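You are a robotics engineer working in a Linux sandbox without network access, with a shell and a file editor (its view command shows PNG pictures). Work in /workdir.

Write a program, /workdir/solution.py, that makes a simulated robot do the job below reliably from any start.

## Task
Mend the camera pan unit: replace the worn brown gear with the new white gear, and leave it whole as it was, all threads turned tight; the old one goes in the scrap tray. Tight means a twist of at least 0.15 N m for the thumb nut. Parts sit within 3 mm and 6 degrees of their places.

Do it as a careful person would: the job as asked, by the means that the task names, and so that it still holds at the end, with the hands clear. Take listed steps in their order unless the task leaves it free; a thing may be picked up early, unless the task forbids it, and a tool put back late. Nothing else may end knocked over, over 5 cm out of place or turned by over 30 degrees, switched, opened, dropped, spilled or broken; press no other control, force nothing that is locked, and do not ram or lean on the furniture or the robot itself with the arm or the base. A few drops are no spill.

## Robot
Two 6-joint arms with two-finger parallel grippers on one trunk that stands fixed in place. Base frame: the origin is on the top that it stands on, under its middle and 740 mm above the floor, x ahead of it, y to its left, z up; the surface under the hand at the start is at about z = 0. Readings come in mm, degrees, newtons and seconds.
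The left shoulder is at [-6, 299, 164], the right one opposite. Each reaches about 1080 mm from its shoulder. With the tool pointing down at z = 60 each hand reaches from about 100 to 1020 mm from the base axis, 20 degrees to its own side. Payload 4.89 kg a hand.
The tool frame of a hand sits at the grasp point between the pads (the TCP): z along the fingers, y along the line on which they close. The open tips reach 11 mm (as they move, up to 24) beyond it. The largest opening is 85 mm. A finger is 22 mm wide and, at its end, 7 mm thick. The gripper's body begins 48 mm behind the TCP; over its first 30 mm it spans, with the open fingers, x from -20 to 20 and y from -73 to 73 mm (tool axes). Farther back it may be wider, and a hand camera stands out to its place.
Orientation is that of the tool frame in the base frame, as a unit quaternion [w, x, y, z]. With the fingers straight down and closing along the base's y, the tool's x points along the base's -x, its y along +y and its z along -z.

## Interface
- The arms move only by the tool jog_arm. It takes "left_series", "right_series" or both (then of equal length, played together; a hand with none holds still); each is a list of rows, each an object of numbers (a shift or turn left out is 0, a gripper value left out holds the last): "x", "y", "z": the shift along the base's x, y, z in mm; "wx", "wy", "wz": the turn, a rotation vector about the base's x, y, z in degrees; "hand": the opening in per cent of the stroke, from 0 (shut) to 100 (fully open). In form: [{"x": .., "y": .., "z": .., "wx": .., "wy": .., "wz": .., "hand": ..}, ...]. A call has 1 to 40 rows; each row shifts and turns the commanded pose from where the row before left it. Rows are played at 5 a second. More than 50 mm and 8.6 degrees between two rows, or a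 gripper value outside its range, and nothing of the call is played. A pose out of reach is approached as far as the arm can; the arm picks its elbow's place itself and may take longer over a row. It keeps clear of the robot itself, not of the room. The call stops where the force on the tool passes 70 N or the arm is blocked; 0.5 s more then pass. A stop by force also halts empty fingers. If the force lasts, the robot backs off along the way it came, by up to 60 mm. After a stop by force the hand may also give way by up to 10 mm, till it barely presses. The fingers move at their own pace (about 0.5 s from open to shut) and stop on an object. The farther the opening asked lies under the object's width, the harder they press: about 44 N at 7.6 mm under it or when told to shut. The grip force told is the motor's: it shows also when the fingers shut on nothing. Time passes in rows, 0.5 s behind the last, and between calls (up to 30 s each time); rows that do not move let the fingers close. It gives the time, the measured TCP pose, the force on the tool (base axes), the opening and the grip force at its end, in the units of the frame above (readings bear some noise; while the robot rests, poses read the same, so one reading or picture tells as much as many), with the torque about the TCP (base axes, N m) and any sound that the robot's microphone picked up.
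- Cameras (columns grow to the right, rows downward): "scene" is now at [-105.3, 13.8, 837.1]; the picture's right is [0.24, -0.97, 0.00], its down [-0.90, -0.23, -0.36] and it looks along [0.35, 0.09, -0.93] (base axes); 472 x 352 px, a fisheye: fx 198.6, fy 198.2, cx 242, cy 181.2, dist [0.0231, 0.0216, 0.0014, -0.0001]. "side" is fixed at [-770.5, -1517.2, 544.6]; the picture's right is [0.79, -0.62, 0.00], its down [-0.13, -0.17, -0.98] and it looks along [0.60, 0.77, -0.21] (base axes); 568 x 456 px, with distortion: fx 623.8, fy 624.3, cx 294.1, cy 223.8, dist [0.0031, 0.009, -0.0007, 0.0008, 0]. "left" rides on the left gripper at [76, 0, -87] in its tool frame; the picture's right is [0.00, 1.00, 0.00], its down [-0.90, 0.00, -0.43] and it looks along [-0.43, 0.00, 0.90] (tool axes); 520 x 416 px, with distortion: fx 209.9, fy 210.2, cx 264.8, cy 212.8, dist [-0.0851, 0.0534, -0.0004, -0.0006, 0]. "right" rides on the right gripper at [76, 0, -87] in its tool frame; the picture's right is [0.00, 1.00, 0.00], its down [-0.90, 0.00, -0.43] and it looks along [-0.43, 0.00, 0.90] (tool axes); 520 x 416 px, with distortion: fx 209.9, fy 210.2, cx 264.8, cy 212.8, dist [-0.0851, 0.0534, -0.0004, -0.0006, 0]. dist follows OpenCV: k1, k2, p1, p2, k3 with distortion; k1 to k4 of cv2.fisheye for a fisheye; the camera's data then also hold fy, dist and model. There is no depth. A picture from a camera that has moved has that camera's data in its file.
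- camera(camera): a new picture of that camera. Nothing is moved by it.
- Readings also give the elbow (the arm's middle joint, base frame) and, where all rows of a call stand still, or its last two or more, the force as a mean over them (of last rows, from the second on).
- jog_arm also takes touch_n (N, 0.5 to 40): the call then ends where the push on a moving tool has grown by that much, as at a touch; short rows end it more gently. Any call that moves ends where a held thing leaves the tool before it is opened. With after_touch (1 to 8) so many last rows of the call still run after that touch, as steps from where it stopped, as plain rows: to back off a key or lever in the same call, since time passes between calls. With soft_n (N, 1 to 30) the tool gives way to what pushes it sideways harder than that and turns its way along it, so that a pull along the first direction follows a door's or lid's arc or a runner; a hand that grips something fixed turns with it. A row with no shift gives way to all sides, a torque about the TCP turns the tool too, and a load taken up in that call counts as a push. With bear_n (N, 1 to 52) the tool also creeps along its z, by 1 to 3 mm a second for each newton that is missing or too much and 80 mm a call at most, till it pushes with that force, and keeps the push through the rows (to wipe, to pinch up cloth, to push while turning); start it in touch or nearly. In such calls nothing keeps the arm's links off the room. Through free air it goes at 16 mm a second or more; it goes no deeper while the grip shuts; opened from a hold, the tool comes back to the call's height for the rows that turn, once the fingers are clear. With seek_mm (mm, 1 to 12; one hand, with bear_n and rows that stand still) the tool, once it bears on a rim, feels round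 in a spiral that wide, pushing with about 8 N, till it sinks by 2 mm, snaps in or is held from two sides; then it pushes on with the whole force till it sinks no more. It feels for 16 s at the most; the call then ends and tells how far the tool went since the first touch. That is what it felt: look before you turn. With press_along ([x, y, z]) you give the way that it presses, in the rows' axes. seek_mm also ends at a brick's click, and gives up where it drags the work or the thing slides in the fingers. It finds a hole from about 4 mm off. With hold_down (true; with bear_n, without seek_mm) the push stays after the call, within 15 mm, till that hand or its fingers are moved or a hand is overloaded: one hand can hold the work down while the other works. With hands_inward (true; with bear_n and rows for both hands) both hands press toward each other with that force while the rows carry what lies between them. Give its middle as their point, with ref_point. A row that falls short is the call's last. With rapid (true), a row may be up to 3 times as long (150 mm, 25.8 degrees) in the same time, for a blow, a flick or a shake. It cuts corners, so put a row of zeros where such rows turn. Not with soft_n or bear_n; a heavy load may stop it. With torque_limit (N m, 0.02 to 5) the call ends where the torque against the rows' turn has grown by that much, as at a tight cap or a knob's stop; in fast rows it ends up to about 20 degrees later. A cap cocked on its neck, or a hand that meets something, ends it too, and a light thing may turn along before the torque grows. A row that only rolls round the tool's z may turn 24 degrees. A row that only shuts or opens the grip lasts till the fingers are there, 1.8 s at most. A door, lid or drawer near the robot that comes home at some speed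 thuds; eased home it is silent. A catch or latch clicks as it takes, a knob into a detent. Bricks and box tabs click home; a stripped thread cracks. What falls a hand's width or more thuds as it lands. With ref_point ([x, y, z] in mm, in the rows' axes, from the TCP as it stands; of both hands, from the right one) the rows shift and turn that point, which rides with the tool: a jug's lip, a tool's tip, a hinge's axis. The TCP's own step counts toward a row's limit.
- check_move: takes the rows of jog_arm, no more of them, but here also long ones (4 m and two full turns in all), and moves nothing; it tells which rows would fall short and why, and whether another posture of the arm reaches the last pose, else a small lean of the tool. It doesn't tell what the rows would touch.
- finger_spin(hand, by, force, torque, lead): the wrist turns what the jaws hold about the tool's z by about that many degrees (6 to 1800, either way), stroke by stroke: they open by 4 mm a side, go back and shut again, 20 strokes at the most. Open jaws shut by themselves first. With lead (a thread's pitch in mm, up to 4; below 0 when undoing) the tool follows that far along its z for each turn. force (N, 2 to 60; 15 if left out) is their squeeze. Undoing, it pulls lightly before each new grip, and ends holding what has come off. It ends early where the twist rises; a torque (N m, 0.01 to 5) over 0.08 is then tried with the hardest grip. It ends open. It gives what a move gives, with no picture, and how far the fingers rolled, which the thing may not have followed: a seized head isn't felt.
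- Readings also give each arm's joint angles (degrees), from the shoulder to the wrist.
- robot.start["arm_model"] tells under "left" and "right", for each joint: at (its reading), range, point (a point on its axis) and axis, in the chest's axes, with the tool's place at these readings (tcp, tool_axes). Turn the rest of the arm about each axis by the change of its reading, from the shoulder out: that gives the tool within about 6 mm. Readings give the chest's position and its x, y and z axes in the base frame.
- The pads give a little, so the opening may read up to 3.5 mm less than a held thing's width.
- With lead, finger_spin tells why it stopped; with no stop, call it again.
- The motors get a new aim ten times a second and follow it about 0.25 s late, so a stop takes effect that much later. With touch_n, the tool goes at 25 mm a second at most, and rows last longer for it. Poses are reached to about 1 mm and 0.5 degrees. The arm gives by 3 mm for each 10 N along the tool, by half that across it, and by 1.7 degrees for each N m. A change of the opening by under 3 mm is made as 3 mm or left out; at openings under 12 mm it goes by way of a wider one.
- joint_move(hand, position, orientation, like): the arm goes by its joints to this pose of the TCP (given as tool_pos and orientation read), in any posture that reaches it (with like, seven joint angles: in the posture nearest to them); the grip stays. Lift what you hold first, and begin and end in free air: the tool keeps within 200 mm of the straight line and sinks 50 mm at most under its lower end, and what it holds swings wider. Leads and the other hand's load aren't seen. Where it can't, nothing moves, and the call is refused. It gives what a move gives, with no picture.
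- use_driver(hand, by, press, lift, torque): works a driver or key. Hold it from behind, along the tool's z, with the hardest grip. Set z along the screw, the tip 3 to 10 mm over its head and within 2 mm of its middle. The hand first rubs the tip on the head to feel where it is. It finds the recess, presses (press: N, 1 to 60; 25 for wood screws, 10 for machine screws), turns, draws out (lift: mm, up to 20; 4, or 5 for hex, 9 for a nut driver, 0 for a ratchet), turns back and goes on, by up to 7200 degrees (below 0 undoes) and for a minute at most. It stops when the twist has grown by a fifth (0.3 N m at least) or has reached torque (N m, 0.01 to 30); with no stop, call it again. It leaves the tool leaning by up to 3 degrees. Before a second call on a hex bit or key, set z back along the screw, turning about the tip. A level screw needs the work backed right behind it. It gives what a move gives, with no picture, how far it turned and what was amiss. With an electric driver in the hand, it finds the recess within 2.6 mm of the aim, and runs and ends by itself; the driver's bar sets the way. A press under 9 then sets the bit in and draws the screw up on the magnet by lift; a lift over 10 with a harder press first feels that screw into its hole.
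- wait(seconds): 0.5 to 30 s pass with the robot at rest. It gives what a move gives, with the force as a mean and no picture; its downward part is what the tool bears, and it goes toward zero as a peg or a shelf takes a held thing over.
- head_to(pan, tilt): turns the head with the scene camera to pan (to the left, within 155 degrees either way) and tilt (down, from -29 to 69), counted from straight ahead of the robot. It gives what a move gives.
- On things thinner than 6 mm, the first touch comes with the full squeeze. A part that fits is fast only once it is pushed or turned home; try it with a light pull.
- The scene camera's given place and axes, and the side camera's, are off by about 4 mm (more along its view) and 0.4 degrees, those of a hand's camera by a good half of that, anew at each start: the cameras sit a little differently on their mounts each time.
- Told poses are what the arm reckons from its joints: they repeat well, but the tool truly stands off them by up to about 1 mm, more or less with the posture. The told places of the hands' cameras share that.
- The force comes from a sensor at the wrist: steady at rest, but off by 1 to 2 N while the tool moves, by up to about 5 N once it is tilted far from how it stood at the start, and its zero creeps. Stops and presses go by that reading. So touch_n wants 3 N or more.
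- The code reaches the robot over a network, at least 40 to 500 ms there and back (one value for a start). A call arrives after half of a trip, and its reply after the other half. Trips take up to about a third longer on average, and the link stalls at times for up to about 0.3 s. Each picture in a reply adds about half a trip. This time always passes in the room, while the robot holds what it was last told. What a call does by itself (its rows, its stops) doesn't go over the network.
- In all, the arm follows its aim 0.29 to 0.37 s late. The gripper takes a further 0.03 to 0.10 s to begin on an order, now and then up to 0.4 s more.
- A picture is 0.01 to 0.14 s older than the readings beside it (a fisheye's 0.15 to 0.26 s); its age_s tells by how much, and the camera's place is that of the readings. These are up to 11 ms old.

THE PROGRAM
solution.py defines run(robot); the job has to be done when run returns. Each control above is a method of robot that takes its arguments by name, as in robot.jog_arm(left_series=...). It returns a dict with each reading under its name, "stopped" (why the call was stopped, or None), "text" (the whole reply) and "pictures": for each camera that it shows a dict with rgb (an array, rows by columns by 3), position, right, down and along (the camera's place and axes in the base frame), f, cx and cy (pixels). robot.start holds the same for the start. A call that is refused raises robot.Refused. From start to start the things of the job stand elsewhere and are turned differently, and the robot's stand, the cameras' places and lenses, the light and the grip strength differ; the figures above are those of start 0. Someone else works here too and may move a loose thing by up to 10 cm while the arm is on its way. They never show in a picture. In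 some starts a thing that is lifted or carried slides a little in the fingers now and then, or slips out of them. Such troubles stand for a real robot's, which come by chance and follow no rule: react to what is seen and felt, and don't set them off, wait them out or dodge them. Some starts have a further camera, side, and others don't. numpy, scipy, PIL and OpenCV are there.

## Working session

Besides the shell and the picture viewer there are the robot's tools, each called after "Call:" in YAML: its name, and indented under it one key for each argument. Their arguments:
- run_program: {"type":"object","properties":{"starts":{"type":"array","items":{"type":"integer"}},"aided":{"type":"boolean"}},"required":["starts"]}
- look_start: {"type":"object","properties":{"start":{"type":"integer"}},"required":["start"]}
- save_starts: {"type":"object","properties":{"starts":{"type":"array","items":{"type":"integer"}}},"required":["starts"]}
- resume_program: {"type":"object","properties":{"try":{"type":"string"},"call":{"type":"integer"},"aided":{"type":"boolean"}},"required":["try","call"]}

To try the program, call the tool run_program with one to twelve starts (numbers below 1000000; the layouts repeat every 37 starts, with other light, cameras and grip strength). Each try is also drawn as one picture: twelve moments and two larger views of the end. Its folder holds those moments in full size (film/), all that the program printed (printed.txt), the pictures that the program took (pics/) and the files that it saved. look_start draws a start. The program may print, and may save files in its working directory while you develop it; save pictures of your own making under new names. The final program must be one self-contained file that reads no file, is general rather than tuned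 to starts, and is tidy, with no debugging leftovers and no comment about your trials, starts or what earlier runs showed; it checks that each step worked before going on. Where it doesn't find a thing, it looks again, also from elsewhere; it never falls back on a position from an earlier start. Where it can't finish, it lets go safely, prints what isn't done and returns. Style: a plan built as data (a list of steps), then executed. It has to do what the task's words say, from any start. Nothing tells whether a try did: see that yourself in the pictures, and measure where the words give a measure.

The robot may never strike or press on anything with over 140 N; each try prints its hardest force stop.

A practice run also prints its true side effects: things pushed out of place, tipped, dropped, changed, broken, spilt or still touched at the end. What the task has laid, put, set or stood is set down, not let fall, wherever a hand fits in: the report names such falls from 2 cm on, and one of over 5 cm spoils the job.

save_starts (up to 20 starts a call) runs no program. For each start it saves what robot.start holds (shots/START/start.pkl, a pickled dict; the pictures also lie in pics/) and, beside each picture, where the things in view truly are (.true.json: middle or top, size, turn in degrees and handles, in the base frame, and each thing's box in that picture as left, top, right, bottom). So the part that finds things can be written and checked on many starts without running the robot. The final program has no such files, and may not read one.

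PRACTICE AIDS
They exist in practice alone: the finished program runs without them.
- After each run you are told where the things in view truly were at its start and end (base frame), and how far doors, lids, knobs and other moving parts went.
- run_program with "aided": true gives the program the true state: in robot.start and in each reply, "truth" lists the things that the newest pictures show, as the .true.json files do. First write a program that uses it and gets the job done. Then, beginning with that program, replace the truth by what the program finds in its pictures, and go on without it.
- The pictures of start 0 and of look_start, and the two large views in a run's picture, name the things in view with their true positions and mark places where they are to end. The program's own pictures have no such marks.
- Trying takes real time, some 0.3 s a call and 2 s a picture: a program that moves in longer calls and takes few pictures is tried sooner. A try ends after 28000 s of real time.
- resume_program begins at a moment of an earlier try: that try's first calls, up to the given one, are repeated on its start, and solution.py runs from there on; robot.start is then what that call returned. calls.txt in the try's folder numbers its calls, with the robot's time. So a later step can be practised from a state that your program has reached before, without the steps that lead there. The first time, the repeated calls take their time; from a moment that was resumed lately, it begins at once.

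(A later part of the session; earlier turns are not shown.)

```bash
cd /workdir && sed -n 130,168p src/d_find.py; cat src/e_hand.py
```

```text
    pattern = [(colours, face, Disc(diameter - 3), 1.0), (colours, face, around, -1.0), (GROUND, face, around, 0.5)]
    blocks = [(Disc(size), top) for size, _, top in cylinders]
    return Part(name, blocks, pattern, 0, circle(diameter + 1, face), lies=[(0, 0, 0), (180, 180, 0), (40, 150, 0)],
                body=[prism(bottom, top, size) for size, bottom, top in cylinders], **placing)


def gear(name, colours, diameter, u, seat, height=22, grip=31.5, width=12):
    return round_part(name, colours, (diameter, 0, 5), (width, 0, height), u=u, pin=83, rest=seat, seat=seat,
                      grip=grip, width=width, opening=30, turns=ACROSS)


def nut(name, u):
    return round_part(name, "grey", (22, 7, 18), (14, 0, 7), u=u, pin=96, rest=89.5, seat=83,
                      grip=27.6, width=21.8, opening=34, turns=tuple(range(0, 360, 30)), fit="thread")


def housing_outline():
    """The housing's top edges, less those that the plate or the study camera's lens may hide."""
    pieces = rectangle(188, 78, 44, corner=1, pitch=3)
    u, v = pieces[:, :2].T
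    return pieces[(np.abs(v) > 27) & ~((u > 20) & (u < 75) & (v < 0))]


ACROSS = (0, 20, -20, 40, -40, 180, 160, -160, 140, -140)
LEAFLET_LEAN = 0.49
TRAY_FLOOR = 4.0
HOUSING_TOP = 44.0
MAT_LENGTH = 1230.0

UNIT = Thing("pan unit", [(Box(190, 80), 44), *[(Disc(14, u), 96) for u in (-78, 78)],
                          *[(Disc(6, u), 83) for u in (-27, 2, 33)]],
             [("mat", 44, Box(190, 80), -1.0), ("mat", 30, Box(200, 90, band=15), 1.0),
              ("dark", 44, Box(186, 10, v=33), 0.5), ("dark", 44, Box(186, 10, v=-33), 0.5)],
             360, housing_outline())
WHOLE_UNIT = UNIT.pattern + [("light", 84, Box(180, 36), 1.0), ("light", 144, Box(40, 30, u=33), 0.3)]
SPARES_TRAY, SCRAP_TRAY = tray("spares tray", "blue"), tray("scrap tray", "red")
LEAFLET = Thing("leaflet", [(Box(440, 220 - LEAFLET_LEAN * z, v=98 + LEAFLET_LEAN * z / 2), z + 15)
                            for z in range(0, 256, 15)],
                [("mat", 0, Box(420, 90, v=50), -1.0), ("mat", 0, Box(420, 30, v=-20), 1.0),


# ----------------------------------------------------------------------------------------- hands

TRAVEL = 185.0      # height of the TCP at which hand and load pass over the unit
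FINGERS = 24.5      # how far the fingertips reach beyond the TCP
GREATEST_LEAN = 68.0


@dataclass(frozen=True)
class Hold:
    """How a part sits in the fingers."""
    part: Part
    turn: float             # yaw of the hand against the part
    depth: float            # how far the part's foot is below the TCP
    width: float            # what the fingers read when they hold it
    opening: float          # the opening with which they come and go
    tilt: float = 0.0       # of a tumbled part
    shift: float = 0.0      # how far the TCP is off the part's middle, along the pads
    proper: bool = True     # or else good only for getting the part out of a tight spot

    @classmethod
    def upright(cls, part, turn, depth):
        return cls(part, turn, depth, part.width, part.opening)

    @classmethod
    def ways(cls, part, tilt, depth):
        """All the ways to hold a part that lies about loose."""
        if tilt:
            size = part.footprint.width
            if part.period:
                turns = range(0, 360, 90 if tilt == 180 else 180)
            else:
                turns = range(0, 360, 10) if tilt == 180 else (180, 168, 192, 0, 12, -12)
            holds = [cls(part, turn, depth, size, size + 16, tilt, proper=tilt == 180 or turn > 90) for turn in turns]
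            if tilt < 180 and part.height < size and part is not PLATE:
                holds += [cls(part, turn, depth, part.height, size + 16, tilt, proper=False) for turn in (90, -90)]
        else:
            holds = [cls.upright(part, turn, depth) for turn in (part.turns if part.period else range(0, 360, 10))]
            if part is STUDY_CAMERA:
                holds += [replace(cls.upright(part, turn, depth), proper=False) for turn in (0, 180)]
        reach = 70.0 if part is PLATE else 7.0
        return holds + [replace(hold, shift=shift, proper=False) for hold in holds for shift in (-reach, reach)]

    @property
    def lean(self):
        """The lean of the hand that brings the part back towards its foot."""
        return min(self.tilt, GREATEST_LEAN) * self.proper

    @property
    def play(self):
        """How far the part may have slid down without leaving the fingers."""
        return self.part.height + FINGERS - self.depth


class Hand(Arm):
    """An arm with its camera and with what it holds, which keeps clear of the things on the bench."""

    def __init__(self, robot, side, bench):
        super().__init__(robot, side)
        self.bench = bench
        self.mount, self.calibrated, self.sighted = np.zeros(7), False, True
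        self.hold = None
        self.turns_on_unit, self.snags = {}, []
        self.view = None

    # Keeping clear

    def discs(self, points, yaws, opening, hold=None, lean=0.0):
        """Hand, load and (the last two) wrist at these poses, as upright discs: x, y, radius, height of the bottom."""
        balls = [(0, 0, 72, 24), (0, 0, 122, 44), (0, 0, 185, 55), (-78, 0, 90, 30)]
        for side in (-1, 1):
            balls += [(x, side * (opening / 2 + 3.5), 6 - FINGERS, 6) for x in (-6, 6)]
            balls += [(0, side * (opening / 2 + 16), 28, 16), (0, side * (opening / 4 + 36), 52, 16)]
            balls += [(0, side * 52, 72, 20)]
        if hold:
            balls += [(*turned([u, v], -hold.turn) - [hold.shift, 0], r - hold.depth, r)
                      for u, v, r in hold.part.footprint.discs]
        balls = np.array(balls + [(0, 0, 245, 50)], float)
        leaning = balls[:, :3] @ stance(0.0, lean).T
        centres = points[..., None, :] + at_height(turned(leaning[:, :2], np.asarray(yaws)[..., None]), leaning[:, 2])
        wrist = centres[..., -1, :]
        across = at_height(along(self.heading(wrist) + 90), 0.0)
        joint = wrist + 100 * unit(np.cross(wrist - points, across))
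        centres = np.concatenate([centres, np.stack([joint, joint + self.sign * 127 * across], -2)], -2)
        radii = np.r_[balls[:, 3], 50, 55] + 0 * centres[..., 2]
        return np.stack([centres[..., 0], centres[..., 1], radii, centres[..., 2] - radii], -1)

    def choose(self, points, yaws, costs, room, roomy=20.0, lean=0.0):
        """The index of the cheapest of these poses that has room and is within reach."""
        usable = (room > 0) & self.spans(points) & (np.abs(self.twist(points, yaws)) < self.TWIST_LIMIT)
        if lean:
            usable &= self.spans(points[:, :2] + 245 * np.sin(np.radians(lean)) * along(yaws), 60.0)
        order = np.argsort(costs + 10 * np.maximum(roomy - room, 0), kind="stable")
        for i in order[usable[order]][:16]:
            if self.reaches(points[i], yaws[i], lean, TRAVEL):
                return i
        raise OutOfReach(f"the {self.side} hand has no room or reach")

    def swing(self, points, yaws):
        """How far the wrist has to turn to get to these poses."""
        return np.abs(self.twist(points, yaws) - self.twist(self.aim, self.yaw))

    def rise(self):
        if self.pos[2] < TRAVEL - 20 and not self.lift_to(TRAVEL, step=30):
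            self.check_load()
            raise Trouble("the hand was stopped as it rose")
        if self.lean > 5:
            self.move(self.aim, self.yaw)

    def travel(self, point, yaw, opening=None, lean=0.0):
        """Go up, across and down to a pose, by a detour if need be. A load is kept over bare ground if it can be."""
        self.rise()
        start, end = self.aim, at_height(point, max(point[2], TRAVEL))
        twists = self.twist(start, self.yaw), self.twist(end, yaw)
        housing = self.bench.poses[UNIT]
        spots = [*itertools.product(range(140, 381, 60), range(-300, 301, 100), (TRAVEL, 330)),
                 *housing.place(list(itertools.product((-150, -80, 0, 80, 150), (-90, 0, 90), [TRAVEL])))]
        vias = np.vstack([[*(start + end) / 2, np.mean(twists)], places(spots, twists)])
        paths = np.concatenate([np.linspace([*start, twists[0]], vias, 12, axis=1),
                                np.linspace(vias, [*end, twists[1]], 12, axis=1)], 1)
        points = paths[..., :3]
        room = self.bench.room(self.discs(points, self.heading(points) + paths[..., 3], self.width, self.hold))
        exposed = np.maximum(1 - self.bench.gap(points) / 40, 0) * bool(self.hold)
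        lengths = np.linalg.norm(np.gradient(points, axis=1), axis=-1)
        costs = (lengths * (1 + 3 * exposed) + 20 * np.maximum(12 - room, 0) + 1000 * ~self.spans(points)).sum(1)
        via = vias[costs.argmin()]
        stops = [(via[:3], self.heading(via[:3]) + via[3], opening)] if costs.argmin() else []
        stops += [(end, yaw, opening)] if point[2] < TRAVEL - 15 else []
        stops += [(end, yaw, opening, lean)] if lean else []
        for stop in stops + [(point, yaw, opening, lean)]:
            if not self.move(*stop):
                self.check_load()
                raise OutOfReach(f"the {self.side} hand did not get where it was sent")
        self.check_load()

    @property
    def gate(self):
        """The pose through which the hand comes to its work and leaves it."""
        return np.array([300.0, 100.0 * self.sign, 480.0]), -50.0 * self.sign

    def retire(self):
        self.travel(*self.gate)
        self.rest()

    # Looking

    def picture(self):
        self.view = HandView(self.robot.camera(camera=self.side)["pictures"][self.side], self.pos, self.mount)
        return self.view

    def look(self, thing, pose, height, shun=None, aside=0.0):
        """Take a picture with a clear view of a thing: across it if it is long, and not from the side `shun`."""
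        turns, offsets = (grid.ravel() for grid in np.meshgrid(np.arange(0.0, 360, 30), [76.0, 30.0, -20.0, 120.0]))
        yaws = pose.yaw + turns
        points = at_height(pose.xy + offsets[:, None] * along(yaws) + aside * along(yaws + 90), height)
        costs = 2 * np.abs(76 - offsets) + 300 * (offsets > 76) + 0.1 * self.swing(points, yaws)
        if thing in (UNIT, PLATE):
            costs += 300 * (turns % 180 != 90)
        if isinstance(thing, Part):
            eyes = points + at_height(-76 * along(yaws), 87.0)
            sight = np.linspace(at_height(pose.xy, pose.z + thing.height), eyes, 24, axis=1)
            costs += 600 * (self.bench.room(np.insert(sight, 2, 4.0, axis=-1), [thing]) < 0)
        if shun is not None:
            costs += 500 * (np.abs(wrap(yaws - shun)) < 100)
        i = self.choose(points, yaws, costs, self.bench.room(self.discs(points, yaws, self.width)) - 2, 10.0)
        self.travel(points[i], yaws[i])
        return self.picture()

    def find(self, thing):
        """Measure where a thing is; search for it if it is not where it was."""
        for guess in self.sightings(thing):
            with contextlib.suppress(OutOfReach):
                pose = self.measure(thing, guess)
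                if pose:
                    self.bench.poses[thing] = pose
                    self.bench.strays.discard(thing)
                    return pose
        raise OutOfReach(f"the {thing.name} is not to be found")

    def sightings(self, thing):
        """Where a thing may be: where it was, then wherever views from higher up and farther off suggest."""
        bench, last, tried = self.bench, self.bench.poses[thing], []
        yield last
        bench.strays.add(thing)
        if thing in NUTS:
            yield replace(bench.poses[UNIT], z=HOUSING_TOP)
        spot_it = bench.glimpse if isinstance(thing, Part) else bench.recognise
        spots = sorted(itertools.product((110, 310), range(-500, 501, 200)), key=lambda xy: np.hypot(*(xy - last.xy)))
        for spot in [last.xy, last.xy, *spots[:8]]:
            stand = Pose(*spot, last.yaw)
            with contextlib.suppress(OutOfReach):
                view = self.look(thing, stand, 280.0, shun=self.yaw)
                for _ in range(3):
                    seen = spot_it(view, thing, stand, 280, tried)
                    if seen is None:
                        break
                    tried.append(seen)
                    yield seen

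    def measure(self, thing, guess):
        """Take a close look at a thing; None if it is not there. A stray part may lie in any way."""
        bench = self.bench
        if thing in NUTS and guess.z > 30:
            return self.search_unit(thing)
        height = 135.0 if isinstance(thing, Part) and guess.z < 30 else TRAVEL - 10
        view = self.look(thing, guess, height)
        stray = isinstance(thing, Part) and thing in bench.strays
        if stray:
            near = bench.glimpse(view, thing, guess, 40)
            if near is None:
                return None
            near = replace(near, z=near.z or self.floor_under(view, thing, near))
            views = [view] + [self.look(thing, near, height, self.yaw, aside=80.0) for _ in range(2)]
            guess = fit_body(views, thing, near, lambda points: bench.vacant(points, thing, near.z))
            if guess is None or guess.tilt or near.z > 30:
                return guess
            view = self.look(thing, guess, height)
        seen = bench.recognise(view, thing, guess, 30 if stray else 20)
        if seen is None or thing.outline is None:
            return seen
        if isinstance(thing, Part) and guess.z < 10:
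            seen = replace(seen, z=self.floor_under(view, thing, seen))
        measured, share = fit_outline(view, thing, seen)
        return measured if share > (0.45 if stray or thing is UNIT else 0.7) else None

    def search_unit(self, nut):
        """Where a loose nut stands on the plate or the housing, grey on grey: it is told by its bore."""
        housing = self.bench.poses[UNIT]
        views = [self.look(UNIT, housing, TRAVEL - 10, self.yaw, aside) for aside in (50.0, 50.0, -50.0, -50.0)]
        chart = Chart(housing.xy, 115, 0.7)
        for area, z in (PLATE.footprint, PLATE.seat + PLATE.height), (UNIT.footprint, HOUSING_TOP):
            allowed = area.covers(housing.local(chart.points)) & (self.bench.gap(chart.points, 9.0, z + 1, [nut]) > 0)
            seen, score = chart.match(views, NUT_BORE, [0.0], z, allowed)
            if score > 0.7:
                return seen
        return None

    def floor_under(self, view, part, pose):
        """The height of what a part stands on; if that is a tray, the tray is placed afresh as well."""
        around = replace(part.footprint, band=14)
        for thing, colour in ((SPARES_TRAY, "blue"), (SCRAP_TRAY, "red")):
            if colour_share(view, colour, around, 0.0, pose) > 0.5:
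                self.bench.poses[thing] = self.bench.recognise(view, thing, self.bench.poses[thing], 170) or pose
                return TRAY_FLOOR
        return 0.0

    def calibrate(self):
        """Work out how the camera sits on the hand from pictures of the housing taken from all sides."""
        pose = self.bench.poses[UNIT]
        views = []
        for shun in (None, self.yaw, None):
            views.append(self.look(UNIT, pose, 290.0, shun))
            seen = self.bench.recognise(views[-1], UNIT, pose, 170)
            if seen:
                break
        else:
            raise Trouble("the pan unit is not to be found")
        self.bench.poses[UNIT] = pose = fit_outline(views[-1], UNIT, seen, 6.0)[0]
        views = views[-1:]
        stands = [(90, -40), (90, 40), (-90, -40), (-90, 40), (0, -26), (180, 26)]
        stands = [(pose.place([u, 0, TRAVEL - 10]) + at_height(76 * along(pose.yaw + turn), 0), pose.yaw + turn)
                  for turn, u in stands]
        for point, yaw in sorted(stands, key=lambda stand: self.twist(*stand)):
            room = self.bench.room(self.discs(point[None], [yaw], self.width))
            try:
                self.choose(point[None], np.array([yaw]), 0.0, room - 8)
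            except OutOfReach:
                continue
            self.travel(point, yaw)
            views.append(self.picture())
        if len(views) < 3:
            raise OutOfReach(f"the {self.side} hand cannot look at the unit from enough sides")
        self.mount, self.bench.poses[UNIT] = fit_mount(views, UNIT, pose)
        self.calibrated = True

    # Handling

    def check_load(self):
        """Notice a part that has left the fingers; it will be looked for below the hand."""
        hold = self.hold
        if hold and self.width < hold.width - 4:
            self.hold = None
            self.bench.lose(hold.part, Pose(*self.pos[:2], self.yaw - hold.turn))
            raise Trouble(f"the {hold.part.name} slipped out of the fingers")

    def plate_shift(self):
        """How far ahead of the TCP the middle of the held plate is, measured on its end under the camera."""
        view, centred = self.picture(), Pose(*self.pos[:2], self.yaw, self.pos[2] - self.hold.depth)
        end = replace(PLATE, outline=PLATE.outline[PLATE.outline[:, 3] < -0.5])
        beyond = misfit(view, *find_edges(view, end, centred, 9.0), centred)
        return -np.median(beyond) if len(beyond) > 3 else 0.0

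    def feel_down(self, z, step=2.0):
        """Go down to a height, or until the hand or its load touches something; tells whether it did."""
        return not self.lift_to(z, step=step, touch_n=3.5)

    def feel_top(self, part):
        """Touch a part on the unit with shut fingers; tells whether it is all the way down."""
        top = part.seat + part.height + FINGERS
        self.lift_to(top + part.pin - part.seat + 6)
        self.set_opening(0.0)
        home = self.feel_down(top - 4, step=1.5) and abs(self.pos[2] - top) < 2.0
        self.rise()
        return home

    def choose_hold(self, part, pose, on_pin):
        """How to take a part, turned if possible as the hand will have to be later: the hold and its TCP."""
        depth = max(part.grip, FINGERS - 1 - pose.z + TRAY_FLOOR * (0 < pose.z < 10))
        middle = pose.place([0, 0, depth])
        if pose.tilt:
            depth = FINGERS + 1
            middle = at_height(pose.place(part.middle), pose.place(part.body)[..., 2].min() + depth)
        holds = Hold.ways(part, pose.tilt, depth)
        if on_pin:
            holds = [Hold.upright(part, turn, depth) for turn in part.turns]
        turns, shifts, proper = np.array([(hold.turn, hold.shift, hold.proper) for hold in holds], float).T
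        yaws = pose.yaw + turns
        points = middle + at_height(shifts[:, None] * along(yaws), 0.0)
        costs = 0.1 * self.swing(points, yaws) + 200 * (1 - proper) + 5 * np.abs(shifts)
        if pose.tilt or part.fit != "thread":
            costs += 0.3 * np.abs(wrap(2 * turns))
        if not pose.tilt and part.fit != "thread":
            costs += 0.3 * np.abs(wrap(turns - self.turns_on_unit.get(part, turns)))
        for point, yaw in self.snags * (not on_pin):
            costs += 300 * (np.linalg.norm(points - point, axis=1) < 5) * (np.abs(wrap(2 * (yaws - yaw))) < 50)
        ignore = [part, UNIT, *self.bench.seated] if on_pin else [part]
        room = self.bench.room(self.discs(points, yaws, holds[0].opening), ignore)
        i = self.choose(points, yaws, costs + 30 * np.maximum(3 - room, 0), room + 4)
        return holds[i], points[i]

    def straddle(self, part, pose, on_pin):
        """Feel down with the open fingers on both sides of a part; gives the hold that they are ready for."""
        hold, point = self.choose_hold(part, pose, on_pin)
        yaw = pose.yaw + hold.turn
        self.travel(at_height(point, TRAVEL), yaw, hold.opening)
        self.move(point, yaw, step=4.5, within=1.2, touch_n=5.0)
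        if self.pos[2] > point[2] + (5.0 if pose.tilt or pose.z > 30 and not on_pin else 2.0):
            self.snags.append((point, yaw))
            raise Trouble(f"the fingers met something on their way down to the {part.name}")
        if on_pin:
            self.turns_on_unit[part] = hold.turn
        return hold

    def grip(self, hold):
        self.set_opening(0.0)
        if abs(self.width - hold.width) > 2.5:
            raise Trouble(f"the fingers did not close on the {hold.part.name}")
        self.hold = hold

    def let_go(self):
        self.set_opening(self.hold.opening)
        self.hold = None
```

```bash
cd /workdir && cat src/f_job.py
```

```text
# --------------------------------------------------------------------------------------- the job

TIGHTENING_TORQUE = 0.25
THREAD_PITCH = 1.0
TRESTLE_SPAN = 0.7      # how far apart the nuts stand under the waiting plate, as a share of how far the studs do


class Job:
    """The steps of the plan. Each goes on from the state that it finds, so it can be tried again."""

    def __init__(self, robot):
        self.robot, self.bench = robot, Bench()
        self.hands = [Hand(robot, side, self.bench) for side in ("left", "right")]
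        self.hand = None
        self.balks = collections.Counter()
        self.parked = set()
        self.trestle = None
        self.views = []

    # Steps

    def survey(self):
        """Fold the arms away and find the things on the bench; each new attempt adds other views."""
        pan, twist = [(0, 0), (25, 50), (-25, -50)][len(self.views) // 3 % 3]
        for hand in sorted(self.hands, key=lambda hand: hand.radius(hand.pos)):
            if hand.pos[2] < 500:
                hand.move(at_height(hand.pos, 520.0), hand.yaw, hand.STROKE)
            hand.rest(twist)
        self.robot.head_to(pan=pan, tilt=69)
        self.views += [View(self.robot.camera(camera=name)["pictures"][name]) for name in ("scene", "left", "right")]
        if not any(view.usable for view in self.views[-2:]):
            raise Trouble("both hand cameras are dark")
        self.bench.survey([view for view in self.views if view.usable])
        for hand, view in zip(self.hands, self.views[-2:]):
            hand.sighted = view.usable
            hand.elbow_room = hand.sign * self.bench.middle + MAT_LENGTH / 2 + 15

    def find_room_for(self, plate):
        """Choose where the plate is to wait. It will lie across the nuts, so that the fingers get well round it."""
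        self.engage(plate, [])
        options, costs = self.mat_places()
        for nut in NUTS:
            feet = options + np.pad(TRESTLE_SPAN * nut.u * along(options[:, 3]), ((0, 0), (0, 2)))
            room = np.max([self.room_at(Hold.upright(nut, turn, nut.grip), feet)[2] for turn in range(0, 360, 90)], 0)
            costs += 1000 * ((room < 5) | ~self.hand.spans(feet, 15.0))
        self.trestle = self.best_place(Hold.upright(plate, 0.0, FINGERS), options, costs, on_mat=True)

    def take_off(self, part):
        """Take a part off the unit and set it down nearby."""
        if part not in self.parked:
            self.engage(part, [self.bench.seat(other) for other in self.bench.seated])
            self.take(part)
            self.park()

    def scrap(self, part):
        """Take a part off the unit and stand it in the scrap tray."""
        self.engage(part, [self.bench.poses[SCRAP_TRAY]])
        tray = self.find(SCRAP_TRAY)
        self.take(part)
        spots = tray.place(at_height(list(itertools.product(range(-40, 41, 20), range(-30, 31, 15))), TRAY_FLOOR))
        options = places(spots, range(0, 360, 30))
        self.set_down(self.best_place(self.hand.hold, options, np.linalg.norm(options[:, :2] - tray.xy, axis=1)))
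        pose = self.find(part)
        if pose.tilt or pose.z < 1 or Box(100, 80).distance(self.bench.poses[SCRAP_TRAY].local(pose.xy)) > 0:
            raise Trouble(f"the {part.name} is not in the scrap tray")

    def put_on(self, part):
        """Fetch a part, fit it on its pin and see that it is there."""
        self.engage(part, [self.bench.seat(part)])
        if part not in self.bench.seated:
            self.find(UNIT)
            self.take(part)
            self.fit(part)
        self.find(UNIT)
        colours, z, area, _ = part.pattern[0]
        if colour_share(self.looker.view, colours, area, z, self.bench.seat(part)) < 0.4:
            self.bench.lose(part, replace(self.bench.seat(part), z=0.0))
            raise Trouble(f"the {part.name} is not to be seen on its pin")

    def tighten(self, nut):
        """Run a nut down its stud until it is tight, and feel that it has come all the way down."""
        self.put_on(nut)
        hand, loose = self.hand, replace(self.bench.seat(nut), z=nut.rest + 1)
        hold = hand.straddle(nut, loose, on_pin=True)
        try:
            hand.grip(hold)
        except Trouble:
            self.bench.lose(nut, replace(loose, z=0.0))
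            raise
        hand.let_go()
        for _ in range(6):
            hand.spin(by=1800, lead=THREAD_PITCH, torque=TIGHTENING_TORQUE, force=15)
            if hand.stopped:
                break
        if "torque asked for" not in (hand.stopped or ""):
            raise Trouble(f"the {nut.name} did not come tight")
        if not hand.feel_top(nut):
            raise Trouble(f"the {nut.name} is not all the way down")

    def withdraw(self):
        """Take the working hand away. A load that it could find no place for is lowered where it is."""
        hand = self.hand
        if hand:
            if hand.hold:
                hand.feel_down(0.0, step=4.0)
                hand.let_go()
            hand.retire()
            self.hand = None

    # What the steps are made of

    def use(self, hand):
        if hand is not self.hand:
            self.withdraw()
            self.hand = hand
            hand.move(*hand.gate)
        return hand

    def engage(self, part, goals):
        """Put the hand to work that is best placed to take a part and to get to the goals."""
        def merit(hand):
            trays = sum(hand.spans(self.bench.poses[thing].xy) for thing in (SPARES_TRAY, SCRAP_TRAY))
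            return (hand.spans(self.bench.place_of(part).xy), -self.balks[hand, part],
                    all(hand.spans(goal.xy) for goal in goals), hand.sighted, part in hand.turns_on_unit,
                    hand is self.hand, trays, hand.radius(self.bench.poses[UNIT].xy))

        return self.use(max(self.hands, key=merit))

    @property
    def looker(self):
        return max(self.hands, key=lambda hand: (hand.sighted, hand is self.hand))

    def find(self, thing):
        """Measure a thing with the working hand's camera, or with the other hand's if that one is dark."""
        worker, looker = self.hand, self.use(self.looker)
        if not looker.calibrated:
            looker.calibrate()
        pose = looker.find(thing)
        self.use(worker)
        return pose

    def take(self, part):
        """Take a part off its pin or up from the bench. One that lies badly is first stood on open mat."""
        bench = self.bench
        if part in bench.seated | bench.fallen_on_pin:
            self.find(UNIT)
            bench.fallen_on_pin.discard(part)
            return self.pick(part, replace(bench.seat(part), z=part.seat if part in bench.seated else part.rest), True)
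        for _ in range(5):
            pose = self.find(part)
            self.pick(part, pose, False)
            hold = self.hand.hold
            if hold.proper and not hold.tilt and pose.z < 30:
                return
            options, costs = self.mat_places()
            costs -= 10 * np.minimum(bench.gap(options, 110.0, 70.0), 0)
            self.set_down(self.best_place(hold, options, costs, on_mat=True))
            self.parked.discard(part)
            bench.strays.add(part)
        raise Trouble(f"the {part.name} will not stand on its foot")

    def pick(self, part, pose, on_pin):
        hand, bench = self.hand, self.bench
        bench.strays.add(part)
        hold = hand.straddle(part, pose, on_pin)
        if on_pin and part.fit == "thread":
            for _ in range(6):
                hand.spin(by=-1800, lead=-THREAD_PITCH, torque=0.6, force=20)
                if hand.stopped:
                    break
            if "come off" not in (hand.stopped or ""):
                raise Trouble(f"the {part.name} did not come off its stud")
        hand.grip(hold)
        for group in (bench.seated, bench.strays, self.parked):
            group.discard(part)
        bench.poses.pop(part, None)
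        if pose.z > 30:
            hand.lift_to(part.pin + hold.depth + 3, step=4.0)
        hand.check_load()
        hand.rise()

    def mat_places(self):
        """Places on bare mat, and what speaks against each: near the unit and within reach of both arms is best."""
        spots = at_height(Chart((260, 0), 440, 20).points.reshape(-1, 2), 0.0)
        spots = spots[(np.abs(spots[:, 0] - 250) < 180) & (self.bench.chart.value(self.bench.bare, spots) > 25)]
        options = places(spots[self.hand.spans(spots, 15.0)], range(0, 360, 30))
        costs = np.linalg.norm(options[:, :2] - self.bench.poses[UNIT].xy, axis=1)
        for hand in self.hands:
            costs += np.clip(320 - hand.radius(options), 0, 100) + 100 * ~hand.spans(options)
        return options, costs

    def room_at(self, hold, options, on_mat=False, ignore=()):
        """Poses of the hand that set a part down at these places (x, y, z, yaw), and the room that they have."""
        hand, bench = self.hand, self.bench
        yaws = options[:, 3] + hold.turn
        points = options[:, :3] + at_height(hold.shift * along(yaws), hold.depth)
        discs = hand.discs(points, yaws, hold.opening, hold, hold.lean)
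        room = np.minimum(bench.room(discs, ignore), discs[:, -1, 3] - 70) - 5
        if on_mat:
            clear = np.where(discs[..., 2] < 40, 20.0, 90.0)
            gaps = np.maximum(bench.chart.value(bench.bare, discs) - discs[..., 2], discs[..., 3] - clear)
            room = np.minimum(room, gaps.min(-1))
        return points, yaws, room

    def best_place(self, hold, options, costs=0.0, **surroundings):
        points, yaws, room = self.room_at(hold, options, **surroundings)
        costs = costs + 0.2 * self.hand.swing(points, yaws)
        x, y, z, yaw = options[self.hand.choose(points, yaws, costs, room, 25.0, hold.lean)]
        return Pose(x, y, yaw, z)

    def park(self):
        """Set the held part down: nuts and plate as their trestle, anything else on a free spot of the mat."""
        hold, trestle = self.hand.hold, self.trestle
        feet = {nut: trestle.place([TRESTLE_SPAN * nut.u, 0, 0]) for nut in NUTS} if trestle else {}
        standing = [nut for nut in feet if nut in self.parked
                    and np.linalg.norm(self.bench.poses[nut].xy - feet[nut][:2]) < 6]
        place = None
        with contextlib.suppress(OutOfReach):
            if hold.part in feet and not hold.tilt:
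                place = self.best_place(hold, places([feet[hold.part]], range(0, 360, 30)))
            elif hold.part is PLATE and len(standing) == 2:
                top = trestle.place([0, 0, MOTOR_NUT.height])
                place = self.best_place(hold, places([top], [trestle.yaw, trestle.yaw + 180]), ignore=NUTS)
        self.set_down(place or self.best_place(hold, *self.mat_places(), on_mat=True))

    def set_down(self, place):
        """Lower the held part until it, or the fingertips, touch the ground, and let go."""
        hand, bench, hold = self.hand, self.bench, self.hand.hold
        height, yaw = max(place.z + hold.depth, FINGERS - 2), place.yaw + hold.turn
        hand.travel(at_height(place.xy + hold.shift * along(yaw), height + hold.play + 8), yaw, lean=hold.lean)
        touched = hand.feel_down(height - 14)
        hand.check_load()
        if not touched or hand.pos[2] > height + hold.play:
            bench.bare[np.linalg.norm(bench.chart.points - place.xy, axis=-1) < 50] = 0.0
            if hold.part in (PLATE, *NUTS):
                self.trestle = None
            raise Trouble(f"the {hold.part.name} did not meet the ground where it should")
        bench.poses[hold.part] = Pose(*(hand.pos[:2] - hold.shift * along(yaw)), hand.yaw - hold.turn, place.z)
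        (bench.strays if hold.tilt else self.parked).add(hold.part)
        hand.let_go()
        hand.rise()

    def fit(self, part):
        """Slide the held part down its pin; snap it home if it is a push fit."""
        hand, bench, hold = self.hand, self.bench, self.hand.hold
        seat = bench.seat(part)
        turns = np.array([hold.turn] if part.period else part.turns, float)
        points, yaws = np.tile(seat.place([0, 0, hold.depth]), (len(turns), 1)), seat.yaw + turns
        costs = 0.1 * hand.swing(points, yaws) + (part.fit != "thread") * np.abs(wrap(turns - hold.turn))
        i = hand.choose(points, yaws, costs, bench.room(hand.discs(points, yaws, part.opening), [UNIT, *bench.seated]))
        on_tip, resting, seated = (height + hold.depth for height in (part.pin, part.rest, part.seat))
        hand.travel(at_height(seat.xy, on_tip + hold.play + 6), yaws[i])
        shift = hand.plate_shift() if part is PLATE and hand.sighted else 0.0
        hand.move(at_height(seat.xy - shift * along(yaws[i]), on_tip + hold.play + 2), yaws[i], within=0.8)
        for force in (4, 4, 5, 6, 7, 8):
            touched = hand.feel_down(seated - 6, step=1.0 if part is PLATE else 1.5)
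            hand.check_load()
            if hand.pos[2] < resting + 2:
                break
            if part is PLATE or hand.pos[2] < on_tip - 4:
                hand.press(force, rows=10, soft_n=1)
            else:
                hand.press(5, seek_mm=4)
        hand.check_load()
        home = touched and hand.pos[2] < resting + 2
        if home and part.fit == "snap":
            hand.press(20, rows=12)
            if "snap" not in hand.text and hand.pos[2] > seated + 2:
                hand.press(22, seek_mm=3)
            hand.check_load()
            home = "snap" in hand.text or hand.pos[2] < seated + 2
        if touched and (home or hand.pos[2] < on_tip - 4):
            hand.let_go()
            if part is PLATE:
                home = hand.feel_top(part)
            if home:
                bench.seated.add(part)
            else:
                bench.lose(part, replace(seat, z=0.0))
        if not home:
            raise Trouble(f"the {part.name} does not go down its pin")
        hand.rise()

    def recover(self):
        """After a mishap: get the hand free and up, with any load set down."""
        hand = self.hand
        if hand is None:
            return
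        if hand.hold:
            hand.lift_to(max(hand.pos[2], TRAVEL), step=5.0)
            hand.check_load()
            self.bench.strays.add(hand.hold.part)
            self.park()
        else:
            if hand.width < 50:
                hand.set_opening(hand.width + 14)
            hand.rise()


PLAN = [
    (Job.survey,),
    (Job.take_off, STUDY_CAMERA),
    (Job.find_room_for, PLATE),
    (Job.take_off, OUTPUT_NUT),
    (Job.take_off, MOTOR_NUT),
    (Job.take_off, PLATE),
    (Job.take_off, SPACER),
    (Job.take_off, BRASS_GEAR),
    (Job.take_off, BLUE_GEAR),
    (Job.scrap, WORN_GEAR),
    (Job.put_on, NEW_GEAR),
    (Job.put_on, BLUE_GEAR),
    (Job.put_on, BRASS_GEAR),
    (Job.put_on, SPACER),
    (Job.put_on, PLATE),
    (Job.put_on, MOTOR_NUT),
    (Job.tighten, MOTOR_NUT),
    (Job.put_on, OUTPUT_NUT),
    (Job.tighten, OUTPUT_NUT),
    (Job.put_on, STUDY_CAMERA),
    (Job.withdraw,),
]
ATTEMPTS = 8


def describe(step):
    action, *things = step
    return " ".join([action.__name__.replace("_", " "), *(f"the {thing.name}" for thing in things)])


def attempt(job, action, *things):
    """Run an action; tells whether it worked, and prints why if it did not."""
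    try:
        action(job, *things)
        return True
    except (Trouble, job.robot.Refused) as trouble:
        print(f"{describe((action, *things))}: {trouble}")
        if isinstance(trouble, OutOfReach):
            job.balks.update((job.hand, thing) for thing in things)
        return False


def carry_out(job, step):
    """Try a step until it works, getting clear of each mishap in between; tells whether it did."""
    for _ in range(ATTEMPTS):
        if attempt(job, *step):
            return True
        if not any(attempt(job, Job.recover) for _ in range(ATTEMPTS)):
            break
    return False


def run(robot):
    job = Job(robot)
    for number, step in enumerate(PLAN):
        if not carry_out(job, step):
            attempt(job, Job.withdraw)
            print("Not done:", "; ".join(map(describe, PLAN[number:-1])))
            return
    print("The worn gear is in the scrap tray, and the unit is whole again with the new gear in it.")
```

```bash
cd /workdir && cat src/x_drop2.py src/dev.py src/z_dev.py; cat t41.py t43.py t46.py t54.py ov.py
```

```text
# deliberate releases of the plate and the study camera, to exercise the recovery
DROP = collections.defaultdict(float, {"study": .6, "bearing": .5})


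class Dropper:
    def __init__(self, robot):
        self._r, self.start, self.Refused = robot, robot.start, robot.Refused
        self.rng = np.random.default_rng(int(robot.start["pictures"]["left"]["rgb"].sum()) % 100000)
        self.hold, self.count, self.drops = None, None, collections.Counter()

    def __getattr__(self, name):
        return getattr(self._r, name)

    def jog_arm(self, **kw):
        hand = JOB[0].hand
        key = "left_series" if "left_series" in kw else "right_series"
        if hand and hand.hold is not self.hold:
            self.hold = hand.hold
            self.count = None
            if self.hold and not self.hold.tilt and self.hold.proper and self.drops[self.hold.part] < 2 and self.rng.random() < DROP[self.hold.part.name.split()[0]]:
                self.count = self.rng.uniform(10, 330)
        if self.count is not None and len(kw) == 1:
            for k, row in enumerate(kw[key]):
                self.count -= np.linalg.norm([row["x"], row["y"], row["z"]])
                if self.count < 0:
                    self.count = None
                    self.drops[self.hold.part] += 1
                    rows = [dict(r) for r in kw[key][:k + 2]]
                    rows[k]["hand"] = (self.hold.width + 12) / .85
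                    self._r.jog_arm(**{key: rows})
                    self._r.wait(seconds=2)
                    o = self._r.jog_arm(**{key: [dict(hand=0)]})
                    log("  DROP", self.hold.part.name, o[hand.side + "_tool_pos"], "row", {a: round(b) for a, b in row.items() if a in "xyz"})
                    for cam in ("scene", hand.side):
                        self._r.camera(camera=cam)
                        self._r.tell(self.hold.part.name.replace("new ", "").split(" at ")[0])
                    return dict(o, stopped="the held thing left the tool")
        return self._r.jog_arm(**kw)


def run(robot):
    _run(Dropper(Logged(robot)))


# ---- development only
import pickle as _pickle


def log(*a):
    with open('log.txt', 'a') as f:
        print(*a, file=f)


class Logged:
    """Wraps the robot: prints each call in short and saves each picture with readings and truth."""

    def __init__(self, robot):
        self._r, self.start, self.Refused = robot, robot.start, robot.Refused
        self.last, self.n, self.tag, self.truth, self.known = robot.start, 0, "", [], {}

    def _line(self, name, kw, o):
        side = kw.get("hand") or ("left" if "left_series" in kw else "right")
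        skip = ("t:", "left_", "right_", "chest", "head", "left joints", "right joints")
        ex = " | ".join(l for l in o["text"].split("\n") if not l.startswith(skip))
        ex = ex.replace("the force on the tool changed by as much as was asked; the commanded pose now lies on the row's line, as far along as the tool got", "TOUCH")
        ex = ex.replace("; the commanded pose is now the measured one", "")
        opt = {k: v for k, v in kw.items() if not k.endswith("series") and k != "hand"}
        q = o[side + "_orientation"]; R = Rotation.from_quat([q[1], q[2], q[3], q[0]]).as_matrix()
        log("  #%d %.0fs %s %s %s yaw %.1f F%s M%s w%.1f %s %s" % (self.n, o["t"], name, side[0], o[side + "_tool_pos"], np.degrees(np.arctan2(-R[1, 0], -R[0, 0])),
              o[side + "_wrist_force"], o[side + "_moment"], o[side + "_grip_width"], opt or "", ex))

    def __getattr__(self, name):
        def call(**kw):
            o = getattr(self._r, name)(**kw)
            self.n += 1
            if name == "camera":
                p = dict(o["pictures"][kw["camera"]]); p["png"] = cv2.imencode(".png", p.pop("rgb"))[1]
                self.truth = o.get("truth", [])
                for t in self.truth:
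                    self.known[t["name"]] = t
                r = {k: v for k, v in self.last.items() if k not in ("pictures", "truth", "arm_model")}
                _pickle.dump((p, r, self.truth, kw["camera"]), open("p%03d_%s.pkl" % (self.n, self.tag.replace(" ", "-")), "wb"))
                log("  #%d picture %s %s" % (self.n, kw["camera"], self.tag))
            elif name == "check_move":
                if "fall short" in o["text"]:
                    log("  #%d check: %s" % (self.n, o["text"][:140].replace("\n", " ")))
            else:
                self.last = o
                if name in ("jog_arm", "finger_spin"):
                    self._line(name[:4], kw, o)
            return o
        return call

    def tell(self, *names):
        for t in self.truth:
            if any(n in t["name"] for n in names):
                log("     T", t["name"], t.get("centre") or t.get("top"), t.get("yaw"), t.get("tilt"), t.get("foot_top_z"))


def _wrap(cls, name, show=lambda self, a, r: r):
    f = getattr(cls, name)
    @functools.wraps(f)
    def g(self, *a, **k):
        ns = " ".join(x.name for x in a if isinstance(x, Thing))
        if cls is Job:
            log("==", name, ns)
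        rob = getattr(self, "robot", None)
        if rob is not None and name in ("find", "straddle", "fit", "calibrate", "survey"):
            rob.tag = name + "-" + ns
        try:
            r = f(self, *a, **k)
        except Exception as e:
            log("  !!", name, ns, repr(e)[:200])
            if name == "find":
                rob.tell(ns.replace("new ", "").split(" at ")[0])
            raise
        if cls is not Job:
            log("   >", name, ns, show(self, a, r))
            if name == "find":
                rob.tell(*{"pan unit": ["housing"]}.get(ns, [ns.replace("new ", "").split(" at ")[0]]))
        return r
    setattr(cls, name, g)


def _p(p):
    return p and "(%.2f %.2f yaw %.2f z %.1f%s)" % (p.x, p.y, wrap(p.yaw), p.z, " tilt %.0f" % p.tilt if p.tilt else "")


for _n in ("survey", "take_off", "scrap", "put_on", "tighten", "withdraw", "recover", "take", "fit", "park", "find_room_for"):
    _wrap(Job, _n)
_wrap(Hand, "find", lambda s, a, r: _p(r))
_wrap(Hand, "straddle", lambda s, a, r: (float(r.turn), float(r.depth), float(r.lean), r.proper, r.shift))
_wrap(Hand, "plate_shift")
_wrap(Hand, "calibrate", lambda s, a, r: (s.side, s.mount.round(2).tolist(), _p(s.bench.poses[UNIT])))
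_wrap(Bench, "survey", lambda s, a, r: [(t.name, _p(p)) for t, p in s.poses.items()])
_fo, _match = fit_outline, Chart.match


def fit_outline(*a, **k):
    r = _fo(*a, **k); log("     outline", _p(r[0]), "share %.2f" % r[1]); return r


def _m(self, *a, **k):
    r = _match(self, *a, **k); log("     match", _p(r[0]), "score %.2f" % r[1]); return r


_cs, _fb = colour_share, fit_body


def fit_body(views, part, near, allowed):
    r = _fb(views, part, near, allowed)
    log("     body", part.name, "near", _p(near), "->", _p(r), r and r.place([0, 0, part.height / 2]).round(1).tolist(), "unit", _p(JOB[0].bench.poses[UNIT]))
    return r


JOB = []
_init = Job.__init__


def _i(self, robot):
    _init(self, robot); JOB.append(self)


Job.__init__ = _i


def colour_share(*a):
    r = _cs(*a); log("     share", a[1], "%.2f" % r); return r


Chart.match = _m
PLAN = [(getattr(Job, s[0].__name__), *s[1:]) for s in PLAN]
_run = run


def run(robot):
    _run(Logged(robot))

from ov import *
import re,sys
def cases(d):
    """(part, near, result, files, truth) for each body fit in a run"""
    L=open(d+'/log.txt').read().split('\n'); pics=[]; mounts={}; out=[]
    for l in L:
        m=re.match(r"\s+#(\d+) picture (left|right)",l)
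        if m: pics.append(int(m[1]))
        m=re.search(r"calibrate\s+\('(\w+)', (\[[^]]*\])",l)
        if m: mounts[m[1]]=np.array(eval(m[2]))
        m=re.match(r"\s+body (.*) near \((\S+) (\S+) yaw \S+ z (\S+)\) -> .* unit \((\S+) (\S+) yaw (\S+)",l)
        if m:
            part=[p for p in (MOTOR_NUT,OUTPUT_NUT,SPACER,NEW_GEAR,BLUE_GEAR,BRASS_GEAR,WORN_GEAR) if p.name==m[1]][0]
            near=Pose(float(m[2]),float(m[3]),0,float(m[4])); U=Pose(*map(float,m.groups()[4:]))
            vs=[hv(pic(d,n),mounts[load(pic(d,n))[3]]) for n in pics[-3:]]
            nm=part.name.replace('new ','').split(' at ')[0]
            T=[t for v in vs for t in v.T if nm in t['name'] and np.linalg.norm(t['centre'][:2]-near.xy)<25]
            out.append((part,near,U,vs,T[-1] if T else None))
    return out
def tile(v,part,near,pose,half=28,sc=3):
    z=near.z+part.height/2; P=Pose(near.x,near.y)
    a=rect(v,P,z,half,half,sc)
    U,V=np.meshgrid(np.arange(-half,half,1/sc),np.arange(half,-half,-1/sc))
    m=np.nan_to_num(v.sample(P.place(np.stack([U,V,0*U+z],-1)),sum(v.colours[c] for c in part.colours.split())))>.5
    cv2.drawContours(a,cv2.findContours(m.astype(np.uint8),cv2.RETR_LIST,cv2.CHAIN_APPROX_NONE)[0],-1,(255,0,255),1)
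    if pose:
        for rim in pose.place(part.rims):
            q=P.local(v.on_plane(v.rays(rim),z)); q=np.int32(np.c_[(q[:,0]+half)*sc,(half-q[:,1])*sc])
            cv2.polylines(a,[cv2.convexHull(q)],True,(0,255,255),1)
    return a
if __name__=='__main__':
    ims=[]
    for d in sys.argv[1:]:
        for part,near,U,vs,T in cases(d):
            if T is None or T['tilt'] in (0,180): continue
            pose=fit_body(vs,part,near,lambda p:True)
            print(d,part.name,T['centre'],T['tilt'],pose and (round(pose.tilt),round(pose.yaw)))
            ims+=[tile(v,part,near,pose) for v in vs]
    grid(ims,6)
from t41 import *
from multiprocessing import Pool
import whole
de=whole.differential_evolution
def one(d):
    out=''
    seen=set()
    for part,near,U,vs,T in cases(d):
        if T is None or (part is MOTOR_NUT and near.z) or T['centre'][2]>60: continue
        key=(part.name,tuple(T['centre']))
        if key in seen: continue
        seen.add(key)
        if T['foot_top_z'][0]==4: near=replace(near,z=4.)
        b=Bench(); b.poses[UNIT]=U; b.seated=set(); F=[]
        whole.differential_evolution=lambda *a,**k:(F.append(de(*a,**k)),F[-1])[1]
        pose=fit_body(vs,part,near,lambda p:b.vacant(p,part,near.z))
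        best=min(f.fun for f in F)
        out+='%s %-12s true tilt %3d -> %s err %s  up %.3f down %.3f side %.3f\n'%(d[5:],part.name[:12],T['tilt'],pose and (round(pose.tilt),round(pose.yaw)),pose and (pose.place([0,0,part.height/2])-T['centre']).round(0),F[0].fun/best,F[1].fun/best,min(f.fun for f in F[2:])/best)
    return out
if __name__=='__main__':
    with Pool(2) as p:
        for o in p.imap(one,sys.argv[1:]): print(o,end='')
import pickle,glob,sys
d=sys.argv[1]; lo,hi=int(sys.argv[2]),int(sys.argv[3]); names=sys.argv[4:]
for f in sorted(glob.glob(d+'/p*.pkl')):
    n=int(f.split('/p')[-1].split('_')[0])
    if lo<=n<=hi:
        p,r,T,c=pickle.load(open(f,'rb'))
        print(n,[(t['name'][:8],t.get('centre'),t.get('yaw'),t.get('tilt'),t.get('foot_top_z')) for t in T if any(x in t['name'] for x in names)])
from ov import *
import whole
class R: start=None
for st in range(37):
    d=SURVEY[st]
    views=[View(load(shots(d,n)[0])[0]) for n in ('scene','idleL','idleR')]
    b=Bench(); b.survey([v for v in views if v.usable])
    mat=b.bare>0; X=b.chart.points[...,0]; Y=b.chart.points[0,:,1]
    far=np.where(mat,X,-999).max(0); near=np.where(mat,X,999).min(0)
    L=b.poses[LEAFLET]
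    sel=(np.abs(Y-L.y)>300)&(np.abs(Y-b.middle)<560)
    print(st,'mid',b.middle,'leaf %d %d %d'%(L.x,L.y,wrap(L.yaw)),'far',np.percentile(far[sel],[10,50,90]).round(),'L/R',np.median(far[sel&(Y>L.y)]) if (sel&(Y>L.y)).any() else None,np.median(far[sel&(Y<L.y)]),'near',np.median(near[np.abs(Y)<250]))
from whole import *
import whole
from data import *
np.set_printoptions(precision=2,suppress=True,linewidth=200,floatmode='fixed')
def hv(f,m=np.zeros(7)):
    p,L,T,h=load(f); v=HandView(p,np.array(L[h+'_tool_pos']),np.array(m)); v.L,v.T,v.h=L,T,h; return v
def rect(v,pose,z,hu,hvv,sc=5,gamma=0.55,outline=None,reach=2.5):
    U,V=np.meshgrid(np.arange(-hu,hu,1/sc),np.arange(hvv,-hvv,-1/sc))
    im=np.nan_to_num(v.sample(pose.place(np.stack([U,V,0*U+z],-1))))
    im=(255*(im/255)**gamma).astype(np.uint8)[...,::-1].copy()
    if outline is not None:
        for p in outline.outline: cv2.circle(im,(int((p[0]+hu)*sc),int((hvv-p[1])*sc)),1,(0,255,255),-1)
        pieces,rays=find_edges(v,outline,pose,reach)
        for p in pose.local(v.on_plane(rays,pieces[:,2]+pose.z)): cv2.circle(im,(int((p[0]+hu)*sc),int((hvv-p[1])*sc)),1,(0,0,255),-1)
    return im
def grid(ims,cols,out='v/a.png'):
    h=max(i.shape[0] for i in ims); w=max(i.shape[1] for i in ims)
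    ims=[np.pad(i,((0,h-i.shape[0]),(0,w-i.shape[1]),(0,0))) for i in ims]
    while len(ims)%cols: ims.append(ims[0]*0)
    cv2.imwrite(out,np.vstack([np.hstack(ims[i:i+cols]) for i in range(0,len(ims),cols)]))
def pic(d,n): return glob.glob(d+'/p%03d_*.pkl'%n)[0]
```

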